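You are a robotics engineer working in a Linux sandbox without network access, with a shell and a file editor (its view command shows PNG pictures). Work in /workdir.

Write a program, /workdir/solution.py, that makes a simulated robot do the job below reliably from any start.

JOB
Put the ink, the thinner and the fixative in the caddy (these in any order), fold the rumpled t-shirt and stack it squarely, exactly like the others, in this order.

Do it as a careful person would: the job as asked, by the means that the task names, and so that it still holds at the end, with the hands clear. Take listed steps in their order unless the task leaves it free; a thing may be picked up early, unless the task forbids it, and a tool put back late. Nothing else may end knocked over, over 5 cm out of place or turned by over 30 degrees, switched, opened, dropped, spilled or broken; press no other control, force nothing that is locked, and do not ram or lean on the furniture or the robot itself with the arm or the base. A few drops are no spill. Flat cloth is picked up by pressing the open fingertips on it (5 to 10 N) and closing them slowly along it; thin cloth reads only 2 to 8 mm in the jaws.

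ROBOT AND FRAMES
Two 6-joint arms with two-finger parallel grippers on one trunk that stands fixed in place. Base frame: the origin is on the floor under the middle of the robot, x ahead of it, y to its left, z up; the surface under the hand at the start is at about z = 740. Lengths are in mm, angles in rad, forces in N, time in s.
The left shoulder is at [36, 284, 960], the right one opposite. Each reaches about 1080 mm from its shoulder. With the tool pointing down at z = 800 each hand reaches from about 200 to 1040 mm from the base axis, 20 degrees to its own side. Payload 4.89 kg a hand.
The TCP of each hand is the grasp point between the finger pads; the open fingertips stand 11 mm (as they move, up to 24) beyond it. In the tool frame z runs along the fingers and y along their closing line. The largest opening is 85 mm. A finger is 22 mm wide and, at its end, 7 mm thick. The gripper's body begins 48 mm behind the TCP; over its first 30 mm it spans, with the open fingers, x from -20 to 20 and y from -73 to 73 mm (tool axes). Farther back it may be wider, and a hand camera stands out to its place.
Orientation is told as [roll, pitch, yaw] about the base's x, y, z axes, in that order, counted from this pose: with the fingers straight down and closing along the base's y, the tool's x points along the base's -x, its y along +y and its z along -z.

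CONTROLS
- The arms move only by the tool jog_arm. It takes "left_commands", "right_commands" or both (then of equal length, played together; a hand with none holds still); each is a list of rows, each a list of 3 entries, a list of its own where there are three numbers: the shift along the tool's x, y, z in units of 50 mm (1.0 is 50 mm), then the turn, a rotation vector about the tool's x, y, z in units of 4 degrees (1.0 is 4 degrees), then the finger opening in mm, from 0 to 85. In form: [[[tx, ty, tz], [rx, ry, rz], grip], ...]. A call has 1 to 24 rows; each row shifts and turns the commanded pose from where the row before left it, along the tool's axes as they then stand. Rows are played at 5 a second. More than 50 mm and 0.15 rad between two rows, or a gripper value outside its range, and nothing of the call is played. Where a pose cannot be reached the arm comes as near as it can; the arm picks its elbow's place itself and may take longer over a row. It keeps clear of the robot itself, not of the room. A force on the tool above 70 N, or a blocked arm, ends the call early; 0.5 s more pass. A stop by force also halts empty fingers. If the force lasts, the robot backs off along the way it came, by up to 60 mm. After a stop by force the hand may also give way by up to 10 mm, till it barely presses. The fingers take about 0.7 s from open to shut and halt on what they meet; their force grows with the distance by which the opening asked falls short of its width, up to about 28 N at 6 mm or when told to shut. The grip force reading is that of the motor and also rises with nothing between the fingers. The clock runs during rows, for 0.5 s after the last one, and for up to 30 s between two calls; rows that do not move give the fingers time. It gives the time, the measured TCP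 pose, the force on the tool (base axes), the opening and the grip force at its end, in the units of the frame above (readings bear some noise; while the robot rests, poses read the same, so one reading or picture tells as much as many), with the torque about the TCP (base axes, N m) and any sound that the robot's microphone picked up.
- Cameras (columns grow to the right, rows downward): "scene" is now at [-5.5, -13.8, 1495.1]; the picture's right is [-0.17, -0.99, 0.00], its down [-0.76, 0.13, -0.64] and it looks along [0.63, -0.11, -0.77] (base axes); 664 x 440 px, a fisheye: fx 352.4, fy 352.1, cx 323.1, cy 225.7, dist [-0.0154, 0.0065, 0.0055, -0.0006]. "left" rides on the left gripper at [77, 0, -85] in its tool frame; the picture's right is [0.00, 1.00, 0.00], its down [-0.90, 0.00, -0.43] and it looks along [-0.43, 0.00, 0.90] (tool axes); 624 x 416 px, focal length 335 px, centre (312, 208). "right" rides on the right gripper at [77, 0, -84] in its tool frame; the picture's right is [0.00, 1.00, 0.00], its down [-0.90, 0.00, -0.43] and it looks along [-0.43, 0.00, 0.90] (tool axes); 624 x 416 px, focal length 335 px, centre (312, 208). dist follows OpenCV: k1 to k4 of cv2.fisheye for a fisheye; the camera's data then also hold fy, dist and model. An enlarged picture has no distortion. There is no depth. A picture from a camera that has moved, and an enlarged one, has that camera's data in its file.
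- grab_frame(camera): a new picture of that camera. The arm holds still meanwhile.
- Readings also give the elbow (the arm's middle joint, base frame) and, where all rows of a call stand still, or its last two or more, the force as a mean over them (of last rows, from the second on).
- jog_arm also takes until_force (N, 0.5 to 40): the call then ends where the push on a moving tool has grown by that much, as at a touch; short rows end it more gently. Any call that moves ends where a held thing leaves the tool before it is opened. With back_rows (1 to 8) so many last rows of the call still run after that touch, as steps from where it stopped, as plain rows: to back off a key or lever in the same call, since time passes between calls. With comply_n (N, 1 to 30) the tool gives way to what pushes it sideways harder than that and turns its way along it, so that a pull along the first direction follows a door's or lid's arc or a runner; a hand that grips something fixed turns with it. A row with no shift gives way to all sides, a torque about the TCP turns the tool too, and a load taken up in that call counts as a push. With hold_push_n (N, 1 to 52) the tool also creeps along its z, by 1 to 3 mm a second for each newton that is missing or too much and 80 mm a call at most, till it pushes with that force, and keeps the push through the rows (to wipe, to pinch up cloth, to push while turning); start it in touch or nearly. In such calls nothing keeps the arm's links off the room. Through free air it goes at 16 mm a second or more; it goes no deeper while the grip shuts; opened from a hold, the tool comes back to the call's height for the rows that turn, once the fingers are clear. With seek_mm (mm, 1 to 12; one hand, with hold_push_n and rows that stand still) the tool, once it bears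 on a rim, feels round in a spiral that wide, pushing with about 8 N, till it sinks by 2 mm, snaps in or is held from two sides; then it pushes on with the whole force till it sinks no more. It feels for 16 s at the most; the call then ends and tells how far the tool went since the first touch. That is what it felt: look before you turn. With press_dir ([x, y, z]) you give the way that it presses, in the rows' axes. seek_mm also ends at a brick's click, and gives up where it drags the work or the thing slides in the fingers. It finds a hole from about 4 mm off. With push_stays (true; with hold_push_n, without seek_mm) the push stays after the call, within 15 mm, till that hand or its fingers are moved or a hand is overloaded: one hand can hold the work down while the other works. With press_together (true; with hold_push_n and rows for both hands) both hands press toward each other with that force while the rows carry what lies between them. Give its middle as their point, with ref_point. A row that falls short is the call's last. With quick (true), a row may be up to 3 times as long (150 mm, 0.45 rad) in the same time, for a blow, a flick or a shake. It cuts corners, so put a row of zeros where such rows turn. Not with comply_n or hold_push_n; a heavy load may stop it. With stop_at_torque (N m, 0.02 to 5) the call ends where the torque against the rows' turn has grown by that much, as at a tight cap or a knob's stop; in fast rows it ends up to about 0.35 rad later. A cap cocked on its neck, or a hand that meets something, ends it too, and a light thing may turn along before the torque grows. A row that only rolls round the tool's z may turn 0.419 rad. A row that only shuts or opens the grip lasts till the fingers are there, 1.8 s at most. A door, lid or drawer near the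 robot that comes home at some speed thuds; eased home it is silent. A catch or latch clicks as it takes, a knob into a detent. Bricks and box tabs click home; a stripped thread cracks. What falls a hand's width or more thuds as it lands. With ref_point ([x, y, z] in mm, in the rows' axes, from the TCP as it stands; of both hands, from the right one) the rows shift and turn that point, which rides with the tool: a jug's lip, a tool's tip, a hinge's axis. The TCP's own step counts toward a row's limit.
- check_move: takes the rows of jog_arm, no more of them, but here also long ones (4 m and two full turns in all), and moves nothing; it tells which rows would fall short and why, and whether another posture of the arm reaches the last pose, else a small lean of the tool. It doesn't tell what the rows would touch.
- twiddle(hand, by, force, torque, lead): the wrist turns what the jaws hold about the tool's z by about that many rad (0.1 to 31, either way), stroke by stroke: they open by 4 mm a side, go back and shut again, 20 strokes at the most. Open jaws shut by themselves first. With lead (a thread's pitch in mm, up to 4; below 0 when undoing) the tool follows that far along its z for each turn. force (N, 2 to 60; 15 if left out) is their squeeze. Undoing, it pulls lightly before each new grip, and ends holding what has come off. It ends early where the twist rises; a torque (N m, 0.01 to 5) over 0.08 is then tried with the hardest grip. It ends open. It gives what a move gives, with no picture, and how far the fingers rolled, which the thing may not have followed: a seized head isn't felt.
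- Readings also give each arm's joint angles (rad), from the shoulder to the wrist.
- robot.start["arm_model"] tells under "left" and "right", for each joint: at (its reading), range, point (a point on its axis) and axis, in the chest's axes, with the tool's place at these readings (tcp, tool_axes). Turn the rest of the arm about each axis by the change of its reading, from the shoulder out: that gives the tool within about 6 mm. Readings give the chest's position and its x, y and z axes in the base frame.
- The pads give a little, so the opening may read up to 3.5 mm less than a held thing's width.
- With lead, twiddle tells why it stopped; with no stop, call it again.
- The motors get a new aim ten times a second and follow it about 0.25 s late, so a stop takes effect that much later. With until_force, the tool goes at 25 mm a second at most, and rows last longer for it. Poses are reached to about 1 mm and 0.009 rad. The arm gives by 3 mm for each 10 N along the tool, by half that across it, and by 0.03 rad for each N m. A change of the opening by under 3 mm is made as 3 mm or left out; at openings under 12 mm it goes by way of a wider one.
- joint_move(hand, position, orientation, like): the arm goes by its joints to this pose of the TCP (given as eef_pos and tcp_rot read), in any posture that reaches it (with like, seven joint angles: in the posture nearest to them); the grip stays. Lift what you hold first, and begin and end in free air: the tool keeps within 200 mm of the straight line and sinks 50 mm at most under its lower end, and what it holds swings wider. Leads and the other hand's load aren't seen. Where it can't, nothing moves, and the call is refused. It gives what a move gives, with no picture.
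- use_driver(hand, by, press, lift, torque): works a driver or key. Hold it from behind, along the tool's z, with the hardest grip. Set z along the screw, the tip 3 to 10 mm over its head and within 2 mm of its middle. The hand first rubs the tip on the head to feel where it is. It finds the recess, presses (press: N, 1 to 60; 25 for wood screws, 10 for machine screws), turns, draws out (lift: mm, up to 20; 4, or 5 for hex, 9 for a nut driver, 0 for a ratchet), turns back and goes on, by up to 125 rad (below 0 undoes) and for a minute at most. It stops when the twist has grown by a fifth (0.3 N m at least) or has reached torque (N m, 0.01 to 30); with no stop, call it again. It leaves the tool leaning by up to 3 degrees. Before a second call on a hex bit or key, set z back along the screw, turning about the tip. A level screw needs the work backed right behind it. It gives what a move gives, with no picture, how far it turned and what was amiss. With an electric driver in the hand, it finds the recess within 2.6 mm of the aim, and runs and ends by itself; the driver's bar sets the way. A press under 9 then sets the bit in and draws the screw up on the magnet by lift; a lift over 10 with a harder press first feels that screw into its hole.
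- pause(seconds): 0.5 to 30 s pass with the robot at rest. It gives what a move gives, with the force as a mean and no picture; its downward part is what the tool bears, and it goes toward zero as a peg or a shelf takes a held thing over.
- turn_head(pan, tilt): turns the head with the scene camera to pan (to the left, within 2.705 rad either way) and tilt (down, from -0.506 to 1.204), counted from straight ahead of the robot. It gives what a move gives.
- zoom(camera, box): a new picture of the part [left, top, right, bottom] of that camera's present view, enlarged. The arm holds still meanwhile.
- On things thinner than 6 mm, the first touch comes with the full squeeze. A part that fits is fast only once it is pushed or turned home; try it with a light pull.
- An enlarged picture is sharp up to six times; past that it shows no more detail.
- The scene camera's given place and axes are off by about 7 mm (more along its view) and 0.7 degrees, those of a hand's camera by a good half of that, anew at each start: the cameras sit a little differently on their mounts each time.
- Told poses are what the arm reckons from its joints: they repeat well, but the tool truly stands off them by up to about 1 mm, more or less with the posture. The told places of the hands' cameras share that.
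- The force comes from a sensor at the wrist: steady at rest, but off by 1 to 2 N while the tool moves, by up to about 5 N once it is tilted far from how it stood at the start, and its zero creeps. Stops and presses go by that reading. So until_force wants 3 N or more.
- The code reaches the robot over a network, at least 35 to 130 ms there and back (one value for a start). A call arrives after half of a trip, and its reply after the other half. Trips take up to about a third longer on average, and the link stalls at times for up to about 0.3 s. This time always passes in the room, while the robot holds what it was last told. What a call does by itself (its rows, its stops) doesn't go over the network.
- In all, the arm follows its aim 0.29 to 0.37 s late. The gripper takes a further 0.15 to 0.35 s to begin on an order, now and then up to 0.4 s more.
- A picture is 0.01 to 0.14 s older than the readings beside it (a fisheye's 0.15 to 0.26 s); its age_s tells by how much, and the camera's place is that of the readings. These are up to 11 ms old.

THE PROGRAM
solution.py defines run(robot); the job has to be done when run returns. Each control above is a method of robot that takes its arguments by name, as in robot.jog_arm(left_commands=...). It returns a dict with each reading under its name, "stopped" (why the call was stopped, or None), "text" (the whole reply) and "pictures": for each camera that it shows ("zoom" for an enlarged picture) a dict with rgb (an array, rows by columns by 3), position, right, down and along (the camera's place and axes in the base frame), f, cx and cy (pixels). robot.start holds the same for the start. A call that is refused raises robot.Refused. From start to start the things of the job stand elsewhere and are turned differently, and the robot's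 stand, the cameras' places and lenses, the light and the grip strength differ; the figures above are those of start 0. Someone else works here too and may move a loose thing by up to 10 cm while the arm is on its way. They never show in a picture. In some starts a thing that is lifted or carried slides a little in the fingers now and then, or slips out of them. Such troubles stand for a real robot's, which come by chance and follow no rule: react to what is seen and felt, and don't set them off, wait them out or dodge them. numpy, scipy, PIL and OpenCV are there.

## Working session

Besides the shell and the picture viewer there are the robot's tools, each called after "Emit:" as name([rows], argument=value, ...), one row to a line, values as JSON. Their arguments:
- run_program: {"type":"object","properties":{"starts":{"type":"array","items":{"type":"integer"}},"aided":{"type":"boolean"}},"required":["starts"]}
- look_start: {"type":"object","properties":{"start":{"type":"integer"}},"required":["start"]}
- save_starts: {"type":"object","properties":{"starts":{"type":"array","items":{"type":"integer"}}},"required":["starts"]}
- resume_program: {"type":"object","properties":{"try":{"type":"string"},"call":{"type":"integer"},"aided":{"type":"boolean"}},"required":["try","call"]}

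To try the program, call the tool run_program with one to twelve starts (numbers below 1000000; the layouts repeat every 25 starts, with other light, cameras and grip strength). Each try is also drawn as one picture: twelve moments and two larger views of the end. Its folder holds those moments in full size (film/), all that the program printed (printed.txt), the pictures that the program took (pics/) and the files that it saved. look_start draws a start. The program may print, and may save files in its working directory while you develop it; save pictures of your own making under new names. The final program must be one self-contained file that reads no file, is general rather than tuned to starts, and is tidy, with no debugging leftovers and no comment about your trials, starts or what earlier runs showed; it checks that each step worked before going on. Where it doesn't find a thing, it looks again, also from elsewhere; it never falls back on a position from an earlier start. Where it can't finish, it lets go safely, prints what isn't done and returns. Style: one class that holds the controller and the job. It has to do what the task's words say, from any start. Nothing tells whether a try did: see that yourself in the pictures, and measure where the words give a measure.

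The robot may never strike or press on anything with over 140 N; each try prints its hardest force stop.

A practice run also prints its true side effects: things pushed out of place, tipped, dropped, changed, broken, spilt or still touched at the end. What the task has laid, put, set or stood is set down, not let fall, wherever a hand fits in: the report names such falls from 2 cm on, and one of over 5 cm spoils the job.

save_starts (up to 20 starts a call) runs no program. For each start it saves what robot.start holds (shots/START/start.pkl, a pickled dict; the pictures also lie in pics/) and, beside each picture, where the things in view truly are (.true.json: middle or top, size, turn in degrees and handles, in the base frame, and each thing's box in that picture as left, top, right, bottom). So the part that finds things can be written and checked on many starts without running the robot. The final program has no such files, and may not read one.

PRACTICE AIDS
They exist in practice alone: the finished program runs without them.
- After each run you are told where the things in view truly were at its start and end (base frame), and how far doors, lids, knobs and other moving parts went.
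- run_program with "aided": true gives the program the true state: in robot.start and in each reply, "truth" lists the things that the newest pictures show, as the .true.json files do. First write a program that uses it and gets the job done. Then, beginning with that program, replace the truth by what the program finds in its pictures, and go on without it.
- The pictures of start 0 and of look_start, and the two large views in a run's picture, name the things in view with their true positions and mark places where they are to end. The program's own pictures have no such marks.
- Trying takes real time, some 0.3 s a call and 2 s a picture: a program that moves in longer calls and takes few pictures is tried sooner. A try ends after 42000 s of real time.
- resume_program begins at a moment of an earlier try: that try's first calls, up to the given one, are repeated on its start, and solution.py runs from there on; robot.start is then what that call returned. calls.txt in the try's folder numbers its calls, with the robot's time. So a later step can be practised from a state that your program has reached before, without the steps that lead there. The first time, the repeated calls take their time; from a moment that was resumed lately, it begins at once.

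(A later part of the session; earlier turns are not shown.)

View /workdir/runs/008_start144/film.png

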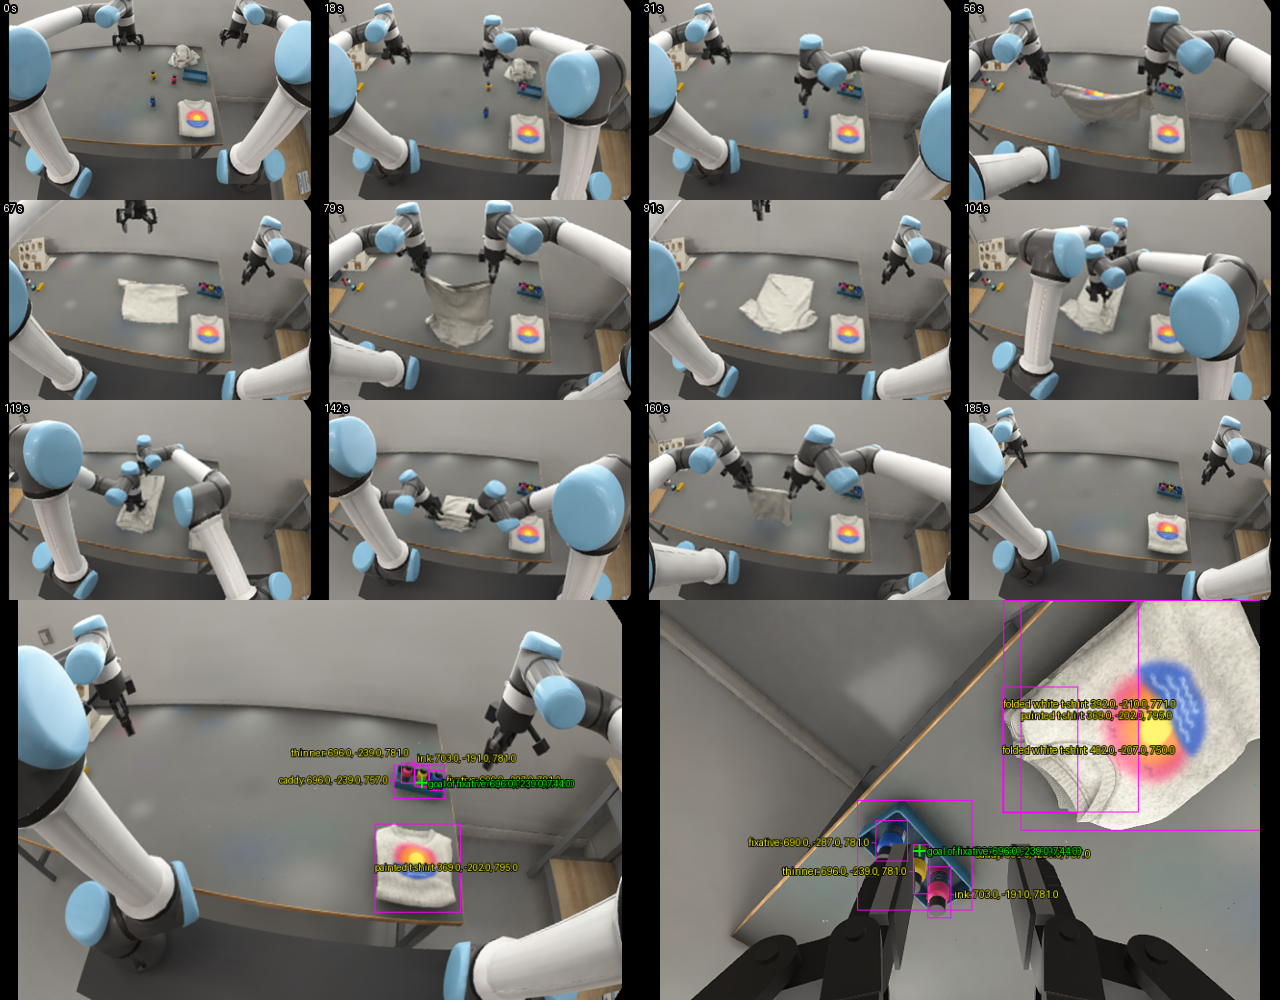

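```bash
cd /workdir; cat runs/008_start144/log.txt | cut -c1-220 | head -120; cat exp/e4.py
```

```text
variant 5 c Z3
[park] t=3.6 real=7 stop=None | l [519.9, 449.8, 1049.9] F[-0.2, 0.0, 0.6] w85.3 g0.1 | r [644.6, -372.4, 1052.6] F[0.4, 0.0, 0.4] w85.3 g0.0
[b] t=6.5 real=14 stop=None | l [520.0, 450.1, 1050.0] F[-0.2, -0.3, 0.2] w85.3 g0.0 | r [621.1, -100.0, 929.6] F[0.1, -0.7, 0.2] w60.5 g0.1
   truth {'own_corners': [[792.0, -167.0, 741.0], [864.0, -175.0, 741.0], [896.0, -288.0, 741.0], [834.0, -93.0, 741.0]], 'neck': [946.0, -221.0, 745.0], 'top_z': 851.0, 'lies_open': 0.21}
[b] t=8.2 real=18 stop=None | l [520.2, 450.0, 1049.9] F[0.1, -0.6, 0.5] w85.3 g0.1 | r [642.1, -99.9, 803.7] F[0.8, -0.4, 0.3] w60.1 g0.0
[] t=9.8 real=22 stop=None | l [520.1, 450.0, 1049.9] F[-0.1, -0.7, 0.1] w85.3 g0.0 | r [641.9, -99.8, 803.7] F[0.4, -0.5, 0.4] w29.6 g25.1
[b] t=11.6 real=27 stop=None | l [520.2, 449.9, 1050.0] F[0.1, -0.4, 0.1] w85.3 g0.0 | r [702.4, -191.8, 889.7] F[0.0, 0.2, -0.8] w29.6 g24.7
   truth {'own_corners': [[792.0, -167.0, 741.0], [864.0, -175.0, 741.0], [896.0, -288.0, 741.0], [834.0, -93.0, 741.0]], 'neck': [946.0, -221.0, 745.0], 'top_z': 851.0, 'lies_open': 0.21}
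[b] t=13.1 real=32 stop=None | l [520.1, 450.1, 1050.0] F[0.4, -0.6, 0.5] w85.3 g0.0 | r [703.1, -191.1, 807.6] F[0.6, 0.2, 2.3] w29.6 g24.4
[] t=14.4 real=35 stop=None | l [520.1, 450.0, 1049.9] F[0.1, -0.6, 0.3] w85.3 g0.0 | r [702.8, -191.1, 806.5] F[0.2, 0.0, 0.4] w42.4 g0.0
[b] t=15.8 real=38 stop=None | l [520.1, 450.0, 1049.9] F[-0.2, -0.4, 0.0] w85.3 g0.1 | r [702.8, -191.2, 930.4] F[0.2, -0.3, -0.8] w42.4 g0.0
[b] t=17.8 real=41 stop=None | l [519.9, 450.2, 1049.9] F[0.0, -0.4, -0.1] w85.3 g0.0 | r [647.6, 26.6, 930.7] F[0.9, -0.7, 0.1] w60.5 g0.1
   truth {'own_corners': [[792.0, -167.0, 741.0], [864.0, -175.0, 741.0], [896.0, -288.0, 741.0], [834.0, -93.0, 741.0]], 'neck': [946.0, -221.0, 745.0], 'top_z': 851.0, 'lies_open': 0.21}
[b] t=19.5 real=45 stop=None | l [520.1, 450.1, 1049.9] F[-0.2, -0.4, 0.1] w85.3 g0.1 | r [669.3, 27.1, 802.6] F[0.4, -0.1, 0.2] w60.5 g0.0
[] t=21.8 real=50 stop=None | l [520.1, 450.0, 1049.9] F[-0.2, -0.2, -0.1] w85.3 g0.0 | r [669.2, 26.9, 802.8] F[0.3, -0.1, 0.5] w29.2 g24.9
[b] t=24.2 real=55 stop=None | l [520.2, 449.7, 1050.0] F[-0.2, -0.2, 0.1] w85.3 g0.1 | r [695.6, -239.0, 890.3] F[0.4, 0.0, -0.6] w29.2 g25.1
   truth {'own_corners': [[792.0, -167.0, 741.0], [864.0, -175.0, 741.0], [896.0, -288.0, 741.0], [834.0, -93.0, 741.0]], 'neck': [946.0, -221.0, 745.0], 'top_z': 851.0, 'lies_open': 0.21}
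[b] t=25.6 real=60 stop=None | l [520.0, 450.1, 1050.0] F[0.0, 0.2, 0.3] w85.3 g0.0 | r [696.3, -238.8, 807.7] F[0.2, -0.3, -0.1] w29.2 g24.9
[] t=27.0 real=63 stop=None | l [520.1, 450.0, 1049.9] F[-0.1, 0.0, 0.3] w85.3 g0.1 | r [696.3, -238.8, 807.7] F[0.1, -0.4, 0.0] w42.0 g0.0
[b] t=28.4 real=65 stop=None | l [520.1, 450.0, 1049.9] F[0.2, 0.3, 0.1] w85.3 g0.0 | r [696.1, -239.0, 929.7] F[-0.1, -0.6, -0.5] w42.0 g0.0
[b] t=30.8 real=70 stop=None | l [520.0, 450.0, 1049.9] F[-0.2, 0.2, 0.4] w85.3 g0.0 | r [457.2, 20.6, 930.8] F[0.2, -0.5, -0.2] w60.1 g0.0
   truth {'own_corners': [[792.0, -167.0, 741.0], [864.0, -175.0, 741.0], [896.0, -288.0, 741.0], [834.0, -93.0, 741.0]], 'neck': [946.0, -221.0, 745.0], 'top_z': 851.0, 'lies_open': 0.21}
[b] t=32.5 real=76 stop=None | l [520.1, 450.1, 1049.9] F[-0.3, -0.2, 0.1] w85.3 g0.2 | r [478.9, 21.4, 802.5] F[0.3, -0.3, 0.3] w60.1 g0.1
[] t=34.1 real=80 stop=None | l [520.1, 450.0, 1050.0] F[-0.3, -0.4, 0.1] w85.3 g0.0 | r [478.8, 21.4, 802.5] F[0.1, -0.4, 0.9] w29.6 g24.4
[b] t=37.1 real=90 stop=None | l [520.2, 449.9, 1050.0] F[0.0, -0.1, 0.4] w85.3 g0.1 | r [688.0, -286.8, 891.6] F[-0.1, 0.2, -0.8] w29.6 g24.7
   truth {'own_corners': [[792.0, -167.0, 741.0], [864.0, -175.0, 741.0], [896.0, -288.0, 741.0], [834.0, -93.0, 741.0]], 'neck': [946.0, -221.0, 745.0], 'top_z': 851.0, 'lies_open': 0.21}
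[b] t=38.6 real=97 stop=None | l [520.0, 450.1, 1050.0] F[-0.1, 0.0, 0.0] w85.3 g0.1 | r [689.5, -286.5, 807.3] F[0.4, -0.4, 0.2] w29.6 g24.7
[] t=39.9 real=101 stop=None | l [520.1, 450.0, 1050.0] F[0.0, -0.2, 0.3] w85.3 g0.0 | r [689.6, -286.6, 807.2] F[-0.2, -0.3, 0.3] w42.0 g0.2
[b] t=41.3 real=104 stop=None | l [520.1, 450.0, 1049.9] F[-0.1, -0.4, 0.2] w85.3 g0.1 | r [689.2, -286.7, 930.5] F[0.2, -0.4, -0.3] w42.0 g0.1
[over] t=45.0 real=113 stop=None | l [827.1, -50.2, 929.6] F[0.1, -0.1, 0.2] w35.9 g0.1 | r [941.1, -285.3, 928.3] F[0.0, -0.1, -0.2] w35.9 g0.0
[over] t=46.2 real=117 stop=None | l [828.7, -79.8, 851.1] F[-0.5, 0.5, 0.7] w35.9 g0.0 | r [941.5, -254.9, 850.6] F[0.4, -0.1, 0.0] w35.9 g0.0
[down] t=47.6 real=139 stop=None | l [828.4, -78.4, 764.7] F[-0.3, -0.6, 2.9] w35.9 g0.0 | r [941.0, -254.7, 765.5] F[0.3, 0.0, 4.0] w36.3 g0.3
[shut] t=50.0 real=248 stop=None | l [828.2, -79.5, 765.9] F[0.9, -0.4, 4.9] w5.7 g2.5 | r [941.8, -254.7, 766.5] F[0.1, -0.8, 7.5] w4.8 g2.9
[lay1] t=58.6 real=605 stop=None | l [718.9, 361.7, 769.1] F[-0.6, -0.3, 2.5] w3.1 g24.9 | r [718.9, -62.8, 767.5] F[-0.4, 0.2, 1.0] w2.3 g25.3
[open] t=60.2 real=652 stop=None | l [719.0, 361.7, 769.0] F[0.2, 0.0, 0.4] w31.9 g0.0 | r [718.8, -62.7, 767.4] F[-0.2, -0.3, 0.1] w32.3 g0.0
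[off] t=61.4 real=676 stop=None | l [719.8, 361.6, 858.8] F[-0.2, -0.4, -0.2] w31.9 g0.0 | r [719.7, -63.4, 857.4] F[0.1, -0.4, -0.5] w32.3 g0.0
[park] t=64.2 real=683 stop=None | l [520.3, 559.7, 1051.4] F[0.6, -0.5, 0.0] w35.9 g0.2 | r [519.2, -329.1, 1049.6] F[0.3, -0.4, -0.2] w36.3 g0.1
[look] t=66.9 real=688 stop=None | l [529.3, 149.6, 1214.2] F[-0.1, -0.1, 0.1] w85.3 g0.1 | r [519.8, -330.0, 1049.4] F[0.1, -0.6, -0.3] w36.3 g0.0
   truth {'own_corners': [[422.0, 244.0, 742.0], [443.0, -52.0, 747.0], [653.0, -95.0, 741.0], [702.0, 354.0, 747.0]], 'neck': [585.0, 155.0, 742.0], 'top_z': 774.0, 'lies_open': 0.66}
   truth {'own_corners': [[422.0, 244.0, 742.0], [443.0, -52.0, 747.0], [653.0, -95.0, 741.0], [702.0, 354.0, 747.0]], 'neck': [585.0, 155.0, 742.0], 'top_z': 774.0, 'lies_open': 0.66}
[over] t=70.4 real=699 stop=None | l [420.6, 243.9, 851.1] F[-0.3, -0.1, 0.2] w36.3 g0.1 | r [443.1, -52.7, 848.7] F[0.4, -0.7, -0.1] w36.3 g0.0
[down] t=71.8 real=714 stop=None | l [423.4, 243.7, 765.0] F[-0.1, 0.4, 6.6] w36.8 g0.1 | r [443.4, -52.2, 765.2] F[-0.6, -1.5, 3.0] w36.3 g0.0
[shut] t=73.2 real=751 stop=None | l [423.0, 244.5, 766.2] F[1.8, -0.8, 10.1] w3.1 g24.7 | r [444.2, -52.1, 766.0] F[1.6, -0.7, 6.7] w1.7 g24.4
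[lay2] t=81.8 real=964 stop=None | l [769.0, 295.1, 767.2] F[-2.7, -0.7, 6.0] w3.1 g24.3 | r [768.2, 4.5, 766.9] F[-2.2, 0.6, 5.3] w1.7 g24.5
[open] t=84.2 real=1018 stop=None | l [769.2, 294.8, 767.7] F[-0.5, -0.3, 0.2] w31.9 g0.1 | r [768.7, 4.2, 767.8] F[-0.4, -0.2, 0.3] w31.5 g0.0
[off] t=85.4 real=1039 stop=None | l [768.0, 294.8, 855.2] F[0.0, -0.3, 0.2] w31.9 g0.0 | r [768.3, 4.1, 854.7] F[0.0, -0.4, -0.4] w31.5 g0.0
[park] t=88.4 real=1045 stop=None | l [519.0, 558.9, 1050.0] F[0.4, -0.4, 0.4] w35.9 g0.2 | r [518.4, -327.8, 1050.4] F[0.6, -0.4, -0.3] w35.7 g0.1
[look] t=91.1 real=1050 stop=None | l [551.2, 202.3, 1274.1] F[-0.6, -0.4, 0.3] w85.3 g0.0 | r [521.6, -330.4, 1050.6] F[0.3, 0.0, -0.5] w35.7 g0.1
   truth {'own_corners': [[778.0, 293.0, 751.0], [764.0, 7.0, 744.0], [463.0, -43.0, 742.0], [459.0, 404.0, 747.0]], 'neck': [355.0, 178.0, 742.0], 'top_z': 765.0, 'lies_open': 0.94}
   truth {'own_corners': [[778.0, 293.0, 751.0], [764.0, 7.0, 744.0], [463.0, -43.0, 742.0], [459.0, 404.0, 747.0]], 'neck': [355.0, 178.0, 742.0], 'top_z': 765.0, 'lies_open': 0.94}
[over] t=94.6 real=1060 stop=None | l [765.2, 7.4, 850.4] F[0.1, -0.2, 0.5] w36.3 g0.1 | r [470.6, -27.8, 850.9] F[0.2, -0.2, 0.4] w35.7 g0.1
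[down] t=96.1 real=1080 stop=None | l [764.3, 6.9, 765.1] F[-1.1, 0.0, 4.1] w36.8 g0.4 | r [471.5, -28.0, 766.2] F[-1.7, -0.7, 9.2] w36.3 g0.4
[shut] t=98.2 real=1140 stop=None | l [763.9, 7.6, 766.3] F[-1.2, 0.9, 6.4] w2.7 g25.1 | r [472.0, -26.8, 767.2] F[1.3, 2.7, 11.2] w4.0 g8.8
[fold] t=101.2 real=1224 stop=None | l [769.1, 96.0, 775.2] F[0.1, -0.2, 0.6] w2.3 g24.8 | r [483.3, 152.8, 771.4] F[0.3, -1.3, 1.9] w3.6 g8.3
[open] t=102.8 real=1273 stop=None | l [769.0, 95.9, 775.3] F[0.1, -0.3, 0.6] w32.3 g0.0 | r [483.2, 152.8, 770.9] F[0.5, -0.2, 0.9] w31.5 g0.1
[off] t=104.0 real=1301 stop=None | l [769.5, 95.5, 865.1] F[0.0, -0.7, 0.1] w32.3 g0.2 | r [483.7, 152.9, 861.2] F[-0.2, 0.2, -0.5] w31.5 g0.1
[park] t=107.4 real=1315 stop=None | l [517.4, 557.9, 1050.3] F[0.0, -0.2, 0.3] w36.3 g0.1 | r [519.0, -329.8, 1050.0] F[0.0, -0.1, -0.6] w35.7 g0.1
   truth {'own_corners': [[786.0, 285.0, 751.0], [770.0, 100.0, 750.0], [474.0, 139.0, 761.0], [459.0, 404.0, 747.0]], 'neck': [357.0, 174.0, 742.0], 'top_z': 772.0, 'lies_open': 0.77}
[over] t=111.7 real=1326 stop=None | l [497.9, 367.8, 850.3] F[0.0, -0.1, 0.6] w36.3 g0.0 | r [778.4, 292.8, 851.1] F[0.9, 0.3, -0.8] w35.7 g0.1
[down] t=113.1 real=1341 stop=None | l [498.4, 366.7, 765.3] F[-0.7, -0.2, 4.3] w36.8 g0.1 | r [769.7, 286.5, 773.3] F[-0.2, 0.0, 4.1] w35.9 g0.2
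[shut] t=114.5 real=1388 stop=None | l [499.1, 367.4, 766.3] F[-0.2, 0.2, 12.9] w4.4 g7.0 | r [769.2, 285.8, 769.2] F[1.0, -1.3, 6.4] w2.1 g25.0
[fold] t=117.5 real=1500 stop=None | l [484.1, 183.5, 774.6] F[0.5, 0.2, 0.7] w4.0 g6.4 | r [768.8, 201.8, 774.7] F[1.1, 0.9, 0.6] w2.1 g24.6
[open] t=119.0 real=1552 stop=None | l [484.0, 183.4, 774.5] F[0.1, 0.1, 0.5] w31.9 g0.1 | r [769.0, 201.9, 773.6] F[1.0, 0.0, 0.2] w31.9 g0.0
[off] t=120.2 real=1580 stop=None | l [483.8, 183.6, 863.2] F[0.4, -0.1, 0.1] w31.9 g0.0 | r [768.1, 202.1, 863.2] F[0.5, -0.4, -0.5] w31.9 g0.1
[park] t=124.0 real=1594 stop=None | l [519.2, 559.6, 1050.8] F[0.2, -0.3, 0.1] w35.9 g0.0 | r [519.5, -330.1, 1049.2] F[1.0, 0.1, -0.6] w35.9 g0.0
[look] t=126.6 real=1601 stop=None | l [565.1, 177.0, 1085.9] F[0.0, -0.1, 0.2] w85.3 g0.1 | r [519.8, -330.3, 1050.3] F[0.3, -0.7, -0.2] w35.9 g0.0
   truth {'own_corners': [[775.0, 205.0, 757.0], [773.0, 113.0, 750.0], [477.0, 146.0, 762.0], [456.0, 221.0, 761.0]], 'neck': [363.0, 181.0, 742.0], 'top_z': 775.0, 'lies_open': 0.56}
strip 7.538408549466246 453.63004180434945 [(40, -102, 100), (80, -101, 102), (120, -100, 99), (160, -99, 95), (200, -99, 95), (240, -98, 97), (280, -98, 99), (320, -98, 101), (360, -97, 101), (400, -96, 100), (440, -94,
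[over] t=130.0 real=1611 stop=None | l [776.1, 229.1, 850.4] F[-0.3, 0.2, 0.2] w36.8 g0.1 | r [765.1, 75.7, 850.1] F[0.1, 0.2, -0.1] w35.9 g0.1
[down] t=131.3 real=1622 stop=None | l [776.0, 237.7, 775.1] F[-0.1, 0.2, 0.4] w36.8 g0.0 | r [764.6, 66.3, 775.3] F[0.2, 0.3, -0.2] w35.9 g0.1
[press] t=133.3 real=1666 stop=None | l [776.0, 234.2, 768.3] F[-1.1, 2.2, 6.8] w37.2 g1.2 | r [765.3, 70.5, 768.2] F[0.3, -0.9, 6.3] w35.9 g0.6
[shut] t=135.9 real=1744 stop=None | l [775.7, 233.4, 769.5] F[-1.3, 0.3, 7.2] w4.0 g24.8 | r [765.2, 70.9, 768.6] F[0.1, -0.1, 7.4] w3.1 g24.4
[fold] t=140.3 real=1914 stop=None | l [418.6, 260.4, 786.1] F[0.1, 0.2, 1.5] w4.0 g24.8 | r [407.4, 90.2, 786.5] F[0.6, 1.1, 0.7] w3.1 g24.3
[open] t=141.8 real=1975 stop=None | l [418.5, 260.4, 786.1] F[-0.1, 0.3, 0.0] w31.9 g0.1 | r [407.2, 90.1, 786.4] F[0.4, 0.6, -0.1] w31.9 g0.0
[off] t=143.5 real=2016 stop=None | l [419.5, 279.5, 891.9] F[-0.2, 0.1, -0.4] w31.9 g0.0 | r [406.0, 71.4, 892.3] F[0.2, 0.4, -1.0] w31.9 g0.0
[park] t=146.3 real=2031 stop=None | l [521.1, 559.7, 1049.6] F[0.2, -0.2, 0.0] w35.9 g0.0 | r [520.9, -329.3, 1049.0] F[0.4, -0.1, -0.5] w36.3 g0.1
[look] t=149.0 real=2037 stop=None | l [564.7, 176.8, 1082.9] F[0.2, 0.2, 0.2] w85.3 g0.1 | r [520.9, -330.1, 1050.0] F[0.0, -0.3, -0.2] w36.3 g0.0
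   truth {'own_corners': [[378.0, 231.0, 754.0], [374.0, 135.0, 751.0], [482.0, 143.0, 763.0], [462.0, 218.0, 752.0]], 'neck': [371.0, 185.0, 742.0], 'top_z': 777.0, 'lies_open': 0.29}
strip 20.86402719503616 235.18199532513634 [(40, -98, 102), (80, -101, 105), (120, -105, 95), (160, -107, 99), (200, -110, 96), (240, -24, -23)]
[over] t=152.1 real=2045 stop=None | l [563.7, 241.2, 850.0] F[0.5, 0.7, -0.2] w50.4 g0.1 | r [552.0, 77.6, 851.4] F[0.8, 0.0, 0.0] w50.0 g0.0
[down] t=153.3 real=2061 stop=None | l [563.5, 246.9, 774.8] F[0.2, 0.4, 1.4] w50.4 g0.4 | r [552.1, 70.0, 774.4] F[0.4, 0.1, 0.3] w50.4 g0.1
[press] t=155.3 real=2118 stop=None | l [563.8, 245.5, 771.1] F[-0.1, 1.3, 4.4] w50.8 g0.4 | r [552.4, 72.9, 766.9] F[0.0, -1.1, 5.8] w50.4 g1.3
[shut] t=157.9 real=2202 stop=None | l [563.1, 245.8, 772.9] F[-0.4, 0.3, 7.1] w6.3 g19.3 | r [552.2, 73.5, 769.3] F[-0.8, -0.6, 6.6] w6.7 g25.4
[lift] t=160.5 real=2270 stop=None | l [412.8, 257.2, 1009.3] F[0.1, -0.6, -0.3] w6.3 g19.5 | r [400.1, 79.3, 1008.5] F[0.5, 1.3, -1.4] w6.7 g25.2
   truth {'own_corners': [[410.0, 241.0, 805.0], [383.0, 116.0, 820.0], [396.0, 150.0, 903.0], [397.0, 207.0, 864.0]], 'neck': [428.0, 171.0, 787.0], 'top_z': 1014.0, 'lies_open': 0.09}
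[carry] t=164.1 real=2346 stop=None | l [542.6, -121.9, 1032.6] F[0.2, -0.1, -0.3] w6.3 g19.3 | r [540.5, -297.0, 1031.9] F[-0.4, 1.3, -0.4] w6.7 g25.3
   truth {'own_corners': [[531.0, -139.0, 828.0], [516.0, -263.0, 844.0], [530.0, -223.0, 921.0], [524.0, -176.0, 886.0]], 'neck': [554.0, -206.0, 809.0], 'top_z': 1038.0, 'lies_open': 0.09}
[z] t=167.7 real=2439 stop=None | l [297.3, -124.1, 818.6] F[1.7, 0.7, 3.9] w6.3 g19.3 | r [305.6, -296.8, 823.8] F[0.7, 0.1, 0.0] w6.7 g24.8
[open] t=170.2 real=2494 stop=None | l [296.5, -125.2, 816.7] F[-0.4, 0.7, 0.2] w40.3 g0.1 | r [305.6, -296.8, 823.8] F[0.3, -0.1, 0.1] w39.7 g0.1
[off] t=171.8 real=2521 stop=None | l [296.6, -109.7, 924.3] F[-0.2, 0.1, 0.0] w40.3 g0.0 | r [304.8, -312.5, 931.5] F[0.0, 0.3, -0.8] w39.7 g0.2
[park] t=175.8 real=2529 stop=None | l [518.7, 560.3, 1050.9] F[0.0, -0.4, 0.5] w36.3 g0.1 | r [305.0, -312.4, 931.4] F[0.2, 0.2, -0.5] w39.7 g0.0
[final] t=179.2 real=2536 stop=None | l [518.7, 560.1, 1050.7] F[-0.1, -0.6, -0.2] w36.3 g0.1 | r [350.7, -210.4, 999.9] F[-0.2, -0.3, -0.4] w85.3 g0.1
   truth {'own_corners': [[444.0, -134.0, 790.0], [452.0, -260.0, 788.0], [395.0, -222.0, 792.0], [406.0, -177.0, 786.0]], 'neck': [487.0, -200.0, 783.0], 'top_z': 817.0, 'lies_open': 0.3}
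[final] t=182.7 real=2544 stop=None | l [518.8, 559.9, 1050.8] F[0.0, -0.6, 0.2] w36.3 g0.1 | r [329.3, -439.8, 899.9] F[0.5, 1.1, -0.1] w85.3 g0.1
   truth {'own_corners': [[444.0, -134.0, 790.0], [452.0, -260.0, 788.0], [395.0, -222.0, 792.0], [406.0, -177.0, 786.0]], 'neck': [487.0, -200.0, 783.0], 'top_z': 817.0, 'lies_open': 0.3}
[park] t=185.2 real=2551 stop=None | l [518.6, 560.4, 1050.7] F[0.3, -0.6, -0.3] w36.3 g0.0 | r [520.4, -329.9, 1049.5] F[0.0, -0.5, 0.3] w36.3 g0.1
   truth {'own_corners': [[444.0, -134.0, 790.0], [452.0, -260.0, 788.0], [395.0, -222.0, 792.0], [406.0, -177.0, 786.0]], 'neck': [487.0, -200.0, 783.0], 'top_z': 817.0, 'lies_open': 0.3}
VAR=[('a','Z1'),('a','Z4'),('a','Z3'),('b','Z5'),('b','Z6'),('c','Z3'),('c','Z5'),('c','Z4'),('Pa','Z1'),('Pb','Z1'),('c','Z6'),('d','Z4')]
HANDS=('left','right')
def seq(*L): return {h:[q[h] for q in L] for h in L[0]}
def yawfor(h,d,pref=None):
    """yaw that closes along d"""
    y=az(d)-90; pref=-45*SIDE[h] if pref is None else pref
    return pref+(y-pref+90)%180-90
def pinch(b,G,op=36,dz=0.5,press=0):
    b.go('over',**{h:(P(p,850),R,op) for h,(p,R) in G.items()})
    if press:
        b.go('down',**{h:(P(p,740+14)-R[:,2]*TIP(op),) for h,(p,R) in G.items()})
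        b.still(list(G),[op]*6,'press',hold_push_n=7); b.still(list(G),[0],'shut',hold_push_n=7); return
    def at(p,R,g): return P(p,740+dz+11*abs(R[2,0])+(g/2+7*.5)*abs(R[2,1]))-R[:,2]*TIP(g)
    b.go('down',**{h:[(at(p,R,op)+Z*25,),(at(p,R,op),)] for h,(p,R) in G.items()})
    b.play({h:[(at(p,R,0)+.1*i*Z,R,0) for i in range(3)] for h,(p,R) in G.items()},'shut')
def tip(b,h): return b.pos(h)+b.rot(h)[:,2]*24
def pose(h,t,yaw,R=None):
    R=lean(h,np.array(t)+Z*24,yaw) if R is None else R
    return (np.array(t,float)-R[:,2]*24,R)
def release(b,hs,op=32,back=False):
    b.still(hs,[op],'open')
    b.go('off',**{h:[(b.pos(h)-b.rot(h)[:,2]*50,),(b.pos(h)-b.rot(h)[:,2]*50+Z*60,)] if back else (b.pos(h)+Z*90,) for h in hs})
def park(b,hs=HANDS):
    b.go('park',**{h:([520,(560 if h=='left' else -330),1050],down(-45*SIDE[h]),36) for h in hs})
def survey(b,c,e,H=430):
    """left camera over c, picture's width along e; returns the cloth's outline points"""
    yaw=yawfor('left',e); R=down(yaw); p=P(c,740+H-85)+R[:,0]*(H*.21-77)
    b.go('look',left=(p,lean('left',p,yaw),85),right=([520,-330,1050],down(45),36)); pic=b.pic('left'); b.pic('left',[0,0,624,416]) if 0 else None
    g=np.arange(-330,331,1.5); X,Y=np.meshgrid(c[0]+g,c[1]+g,indexing='ij'); Q=np.stack([X,Y,X*0+748],-1); uv=project(pic,Q).astype(np.float32)
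    im=cv2.remap(cv2.GaussianBlur(pic['rgb'].max(2),(3,3),0),uv[...,0],uv[...,1],1); ok=(uv[...,0]>0)&(uv[...,0]<623)&(uv[...,1]>0)&(uv[...,1]<256)&(Y>b.y0+3)&(X>275)
    th,_=cv2.threshold(im[ok],0,255,cv2.THRESH_OTSU); m=cv2.morphologyEx(((im>th)&ok).astype(np.uint8),cv2.MORPH_OPEN,np.ones((5,5)))
    n,l,st,_=cv2.connectedComponentsWithStats(m); m=l==1+np.argmax(st[1:,4]); cv2.imwrite('mask%03d.png'%b.r['clock'],m.astype(np.uint8)*255)
    return Q[m]*[1,1,0]
def frame(b):
    b.pic('scene'); C=np.array(b.T['own_corners'],float)*[1,1,0]; nk=np.array(b.T['neck'],float)*[1,1,0]
    e=unit(C[:2].mean(0)-nk); n=np.cross(Z,e); o=nk-10*e
    hem={int(np.sign((q-C[:2].mean(0))@n)):q for q in C[:2]}; sl={int(np.sign((q-C[2:].mean(0))@n)):q for q in C[2:]}
    return o,e,n,hem,sl
def fold(b,T,k=.6,zend=12):
    """T: hand -> (target xy, yaw)"""
    W={h:[] for h in T}
    for h,(q,yaw) in T.items():
        p=tip(b,h); d=P(q,p[2])-p; r=np.linalg.norm(d)/2
        for t in np.linspace(0,np.pi,7)[1:]:
            W[h].append(pose(h,P(p+d*(1-np.cos(t))/2,742+zend*t/np.pi+max(k*r,32)*np.sin(t)),yaw if np.isscalar(yaw) else 0,None if np.isscalar(yaw) else yaw))
    b.go('fold',step=30,**W)
def lay(b,T,d,drag=30,z=742):
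    """T: hand -> (final xy, hanging length, yaw or R)"""
    L=[]; Hm=max(v[1] for v in T.values())
    for lam,dr in[(-30,drag)]+[(x,drag) for x in sorted({0,*[v[1]-15 for v in T.values()]})]+[(Hm,0)]:
        L.append({h:pose(h,P(q-d*(max(H-max(lam,0),0)+dr+(12 if lam<0 else 0)),z+5+max(H-lam,0)),y if np.isscalar(y) else 0,None if np.isscalar(y) else y) for h,(q,H,y) in T.items()})
    return L
def run(robot):
    b=B(robot); k=variant(robot); fv,zv=VAR[k]; say('variant',k,fv,zv)
    o=b.shirt(); c=np.array(o['centre'],float); n=np.array(o['neck'])-c; a=np.arctan2(n[1],n[0])
    H=lambda x,y:np.array([c[0]+x*np.cos(a)-y*np.sin(a),c[1]+x*np.sin(a)+y*np.cos(a),0])
    b.r=robot.turn_head(pan=0.15,tilt=0.92); b.y0=-112; X=np.array([1.,0,0]); Y=np.array([0,1.,0])
    b.go('park',left=([520,450,1050],down(0)))
    bottles(b)
    A=H(98,-32); Bp=H(-84,69)
    RA=down(np.degrees(a)+148); RB=lean('left',P(Bp,765),np.degrees(a)-52)
    b.go('over',right=(A+[0,-30,930],RA,36),left=(Bp+[0,30,930],RB,36))
    pinch(b,{'right':(A,RA),'left':(Bp,RB)})
    yc=150; pair=lambda x,w,Hh:{h:(np.array([x,yc+SIDE[h]*w,0]),Hh,-90*SIDE[h]) for h in HANDS}
    b.go('lay1',**seq(dict(right=(A+[0,-10,830],),left=(Bp+[0,10,830],)),dict(right=pose('right',[700,A[1]-20,1100],90),left=pose('left',[700,Bp[1]+130,1100],-90)),*lay(b,pair(720,212,325),X)))
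    release(b,HANDS); park(b); survey(b,np.array([570,yc,0]),Y,560)
    o,e,n,hem,sl=frame(b); hl,hr=hem[-1],hem[1]; u=np.cross(unit(hl-hr),Z)
    G={'left':(hl,down(yawfor('left',u,-90))),'right':(hr,down(yawfor('right',u,90)))}
    pinch(b,G)
    b.go('lay2',**seq({h:(P(p,800),) for h,(p,R) in G.items()},{h:pose(h,[520,yc+SIDE[h]*146,1215],-90*SIDE[h]) for h in HANDS},*lay(b,pair(770,146,440),X)))
    release(b,HANDS); park(b); survey(b,np.array([550,yc,0]),X,620)
    o,e,n,hem,sl=frame(b); pt=lambda a,l:o+a*e+l*n; co=lambda q:((q-o)@e,(q-o)@n)
    cuff=lambda s:pt(140,s*198)
    def target(q,s,half,short=29): a,l=co(q); return pt(a,s*(2*half-abs(l)+short))
    def grab(S,**kw): pinch(b,{h:(q,lean(h,P(q,765),yawfor(h,n))) for h,q in S.items()},**kw)
    side={1:'left',-1:'right'}
    def hems(together):
        if together:
            R={h:down(yawfor(h,n),28,az(-s*n)) for s,h in side.items()}
            grab({h:hem[s] for s,h in side.items()}); fold(b,{h:(target(hem[s],s,80)-e*25,R[h]) for s,h in side.items()}); release(b,HANDS,26,True); park(b)
        else:
            for s,h in side.items():
                grab({h:hem[s]}); fold(b,{h:(target(hem[s],s,80)-e*(25 if fv=='a' else 0),yawfor(h,n))}); release(b,[h]); park(b,[h])
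    def sleeves():
        for s,h in side.items():
            grab({h:cuff(s)}); fold(b,{h:(target(cuff(s),s,92),yawfor(h,n))}); release(b,[h]); park(b,[h])
    def both(S,s):
        """S: hand -> (point, half width there)"""
        grab({h:q for h,(q,w) in S.items()}); fold(b,{h:(target(q,s,w),yawfor(h,n)) for h,(q,w) in S.items()}); release(b,HANDS); park(b)
    if fv in'ab': hems(fv=='b'); b.pic('scene',[150,70,450,370]); sleeves()
    elif fv=='d': sleeves(); b.pic('scene',[150,70,450,370]); hem=frame(b)[3]; hems(False)
    elif fv=='c':
        both({'right':(cuff(-1),92),'left':(hem[-1],84)},-1); b.pic('scene',[150,70,450,370]); both({'left':(cuff(1),92),'right':(hem[1],84)},1)
    else:
        S={'right':cuff(-1) if fv=='Pa' else pt(108,-185),'left':hem[-1]}; K={h:co(q) for h,q in S.items()}; grab(S)
        o2=np.array([535,-85,0]); T={h:(o2+Y*a+X*(-l-17),235-l-17,-90*SIDE[h]) for h,(a,l) in K.items()}
        L=lay(b,T,X); up={h:(tip(b,h)+n*200+Z*(T[h][1]+20),) for h in HANDS}
        b.go('lay3',**seq({h:(b.pos(h)+Z*40,) for h in HANDS},up,*[{h:(q[h][0],down(90) if h=='right' else down(90)) for h in HANDS} for q in L]))
        b.pic('scene',[150,70,450,370])
        o,e,n,hem,sl=frame(b)
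        fold(b,{h:(pt(co(tip(b,h))[0],-(2*w-abs(K[h][1])+29)),down(90)) for h,w in(('right',92),('left',84))}); release(b,HANDS); park(b)
        b.pic('scene',[150,70,450,370]); o,_,_,hem,_=frame(b)
        both({'right':(cuff(1),92),'left':(hem[1],84)},1)
    def measure():
        Q=survey(b,pt(220,0),e); a,l=(Q-o)@e,(Q-o)@n
        prof=[(int(x),int(l[abs(a-x)<5].min()),int(l[abs(a-x)<5].max())) for x in range(0,480,40) if (abs(a-x)<5).any()]; say('strip',a.min(),a.max(),prof)
        return a,l
    a,l=measure(); edge=lambda x,s:(l[abs(a-x)<8]*s).max()*s
    a0=a.min(); P0=np.array([392,-210,0]); top=780
    hand=lambda s,q:'left' if s*(n@np.array([-.5,.87,0]))>0 else 'right'
    def out(h,s,d,dirn,t=18,pitch=0):
        R=down(yawfor(h,d,az(s*dirn)-180+0*SIDE[h]) if 0 else wrap(az(s*dirn)+180),t,az(-s*dirn))
        return Rot.from_rotvec(np.cross(d,Z)*np.radians(pitch)).as_matrix()@R
    ht={s:hand(s,0) for s in(1,-1)}; sy={s:SIDE[ht[s]] for s in(1,-1)}
    def Rs(d,e,t,phi=0):
        t,phi=np.radians([t,phi]); z=-d*np.sin(t)-Z*np.cos(t); u=-d*np.cos(t)+Z*np.sin(t); x=-e*np.cos(phi)+u*np.sin(phi)
        if FL[int(np.sign(d@Y))]: x=-x
        return np.stack([x,np.cross(z,x),z],1)
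    FL={1:0,-1:0}
    def flips(e_,ends,t):
        for s in(1,-1):
            h=ht[s]; bad=[]
            for f in(0,1):
                FL[s]=f; q=np.unwrap([ik(h,*pose(h,P(ends[0]+(ends[1]-ends[0])*k+Y*s*80,790),0,Rs(Y*s,e_,min(t+k*100,62),180*k)))[0][6] for k in np.linspace(0,1,9)])
                q-=np.round(q.mean()/2/np.pi)*2*np.pi; bad.append(round(np.abs(q).max()+3*max(abs(q[0])-3.2,0),2))
            FL[s]=int(np.argmin(bad)); say('flip',h,bad,FL[s])
    def sidegrasp(x,e_,t,deep=22,phi=0):
        op=44 if t<30 else 50; E={ht[s]:(pt(x,edge(x,s)),s*n,Rs(s*n,e_,t,phi)) for s in(1,-1)}
        def low(p,R,g): return P(p,741+11*abs(R[2,0]))+R[:,1]*np.sign(R[2,1])*(g/2+6)-R[:,2]*TIP(g)
        b.go('side',**{h:(low(p+d*20,R,op)+Z*90,R,op) for h,(p,d,R) in E.items()})
        b.go('side',**{h:[(low(p+d*20,R,op)+Z*20,),(low(p+d*20,R,op),)] for h,(p,d,R) in E.items()})
        if t<30: steps=[(10,36),(0,27),(-8,18),(-14,0),(-deep+6,0),(-deep+6,0)]
        else: steps=[(0,op),(-14,op),(-deep,op),(-deep,38),(-deep,26),(-deep,14),(-deep,0),(-deep,0),(-deep,0)]
        b.play({h:[(low(p+d*k,R,g)+Z*(1.5 if g<op else 0),R,g) for k,g in steps] for h,(p,d,R) in E.items()},'shut')
        return {h:P(tip(b,h),0) for h in HANDS}
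    span=lambda:np.linalg.norm((tip(b,'left')-tip(b,'right'))[:2])/2
    def sideoff(dirs):
        b.go('open',**{h:(b.pos(h)+Z*7,None,24) for h in HANDS}); b.still(HANDS,[24],'open')
        b.go('off',step=25,**{h:[(b.pos(h)+dirs[h]*45+Z*8,),(b.pos(h)+dirs[h]*60+Z*90,)] for h in HANDS})
    YD={h:Y*SIDE[h] for h in HANDS}
    if zv=='Z1':
        G={ht[s]:(pt(a0+50,edge(a0+55,s)-s*22),out(ht[s],s,e,n)) for s in(1,-1)}; pinch(b,G,press=1); inset=50+17
        w=span(); Hh=a.max()-a0-inset; say('w',w,'H',Hh)
        at=lambda x,z,pitch=0:{ht[s]:pose(ht[s],[P0[0]+x,P0[1]+sy[s]*w,z],0,out(ht[s],sy[s],X,Y,18,pitch)) for s in(1,-1)}
        up=lambda d,z:{ht[s]:pose(ht[s],P(G[ht[s]][0]+e*d,z),0,out(ht[s],s,e,n)) for s in(1,-1)}
        b.go('lift',**seq(up(20,800),up(Hh*(.8 if fv[0]!='P' else .05),top+Hh+20))); b.pic('scene',[150,0,450,300])
        b.go('carry',**seq(at(100,top+Hh+40))); b.pic('scene',[300,30,600,330])
        b.go('z',step=30,**seq(at(85,top+Hh),at(-112,top+222-inset+15))); b.pic('scene',[300,120,600,420])
        r=222-inset; p1=-20
        b.go('z',step=30,**seq(at(-112+r*.4,top+20+r*.75,p1*.4),at(-112+r*.8,top+20+r*.3,p1*.8),at(-112+r,top+22,p1)))
        release(b,HANDS,36,True)
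    elif zv in('Z4','Z5'):
        inset=50; flips(X,[pt(a0+50,0),P0+X*60],22 if zv=='Z4' else 50); G=sidegrasp(a0+inset,e,22 if zv=='Z4' else 50,phi=10); w=span()-2; Hh=a.max()-a0-inset; say('w',w,'H',Hh)
        at=lambda x,z,phi,t=62:{h:pose(h,[P0[0]+x,P0[1]+SIDE[h]*w,z],0,Rs(YD[h],X,t,phi)) for h in HANDS}
        up=lambda d,z,t,phi:{ht[s]:pose(ht[s],P(G[ht[s]]+e*d,z),0,Rs(s*n,e,t,phi)) for s in(1,-1)}
        b.go('lift',**seq(up(15,800,50,20),up(Hh*.5,top+Hh*.65,62,70),up(Hh*.8,top+Hh+20,62,90))); b.pic('scene',[150,0,450,300])
        b.go('carry',**seq(at(100,top+Hh+40,90))); b.pic('scene',[300,30,600,330])
        b.go('z',step=30,**seq(at(85,top+Hh,90),at(-112,top+222-inset+15,90))); b.pic('scene',[300,120,600,420])
        r=222-inset
        b.go('z',step=30,**seq(at(-112+r*.4,top+20+r*.75,120),at(-112+r*.8,top+20+r*.3,155),at(-112+r,top+22,175)))
        b.pic('scene',[370,200,530,360]); sideoff(YD)
    elif zv=='Z3':
        a1=a.max(); G={ht[s]:(pt(a1-28,edge(a1-30,s)-s*20),out(ht[s],s,e,n,22)) for s in(1,-1)}; pinch(b,G,press=1)
        fold(b,{ht[s]:(pt(2*(a0+222)-(a1-28)+35,co(G[ht[s]][0])[1]),G[ht[s]][1]) for s in(1,-1)},zend=25); release(b,HANDS,32,True); park(b)
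        a,l=measure(); a1=a.max(); G={ht[s]:(pt(a1-22,edge(a1-30,s)-s*24),out(ht[s],s,e,n)) for s in(1,-1)}; pinch(b,G,op=50,press=1)
        w=span(); Hh=a1-a.min()-25
        at=lambda x,z,pitch=0:{ht[s]:pose(ht[s],[P0[0]+x,P0[1]+sy[s]*w,z],0,out(ht[s],sy[s],X,Y,18,pitch)) for s in(1,-1)}
        up=lambda d,z:{ht[s]:pose(ht[s],P(G[ht[s]][0]-e*d,z),0,out(ht[s],s,e,n)) for s in(1,-1)}
        b.go('lift',**seq(up(15,790),up(Hh*.8,top+Hh+20))); b.pic('scene',[150,50,450,350])
        b.go('carry',**seq(at(150,top+Hh+40))); b.pic('scene',[300,80,600,380])
        b.go('z',step=30,**seq(at(130,top+Hh),at(-70,top+35),at(-95,top+14)))
        release(b,HANDS,40,True)
    else:
        a1=a.max(); flips(-X,[pt(a1-30,0),pt(a0+30,0)],22); G=sidegrasp(a1-30,-e,22,phi=10); r=(a1-30)-(a0+222)
        up=lambda d,z,t,phi:{ht[s]:pose(ht[s],P(G[ht[s]]-e*d,z),0,Rs(s*n,-e,t,phi)) for s in(1,-1)}
        b.go('fold',step=30,**seq(*[up((r-6)*(1-np.cos(t)),748+22*t/np.pi+.62*r*np.sin(t),min(22+t*35,55),np.degrees(t)) for t in np.linspace(0,np.pi,7)[1:]]))
        sideoff({ht[s]:s*n for s in(1,-1)}); b.go('unroll',**{ht[s]:(b.pos(ht[s])+Z*80,Rs(s*n,-e,30,90)) for s in(1,-1)}); park(b)
        a,l=measure(); a1=a.max(); flips(-X,[pt(a1-30,0),P0-X*80],45); G=sidegrasp(a1-30,-e,45,phi=10); w=span()-2; Hh=a1-a.min()-30
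        at=lambda x,z,phi,t=62:{h:pose(h,[P0[0]+x,P0[1]+SIDE[h]*w,z],0,Rs(YD[h],-X,t,phi)) for h in HANDS}
        b.go('lift',**seq(up(15,795,50,35),up(Hh*.8,top+Hh+20,62,90))); b.pic('scene',[150,50,450,350])
        b.go('carry',**seq(at(150,top+Hh+40,90))); b.pic('scene',[300,80,600,380])
        b.go('z',step=30,**seq(at(130,top+Hh,90),at(20,top+Hh*.5,130),at(-82,top+16,180)))
        b.pic('scene',[370,200,530,360]); sideoff(YD)
    if zv in('Z4','Z5','Z6'): b.go('unroll',**{h:(b.pos(h)+Z*80,Rs(YD[h],X,30,90)) for h in HANDS})
    park(b,['left']); b.go('final',right=([350,-210,1000],down(0),85)); b.pic('right'); b.go('final',right=([330,-440,900],down(90,35,90))); b.pic('right')
    park(b,['right']); b.pic('scene',[370,200,530,360])
    print('done',k,fv,zv)
```

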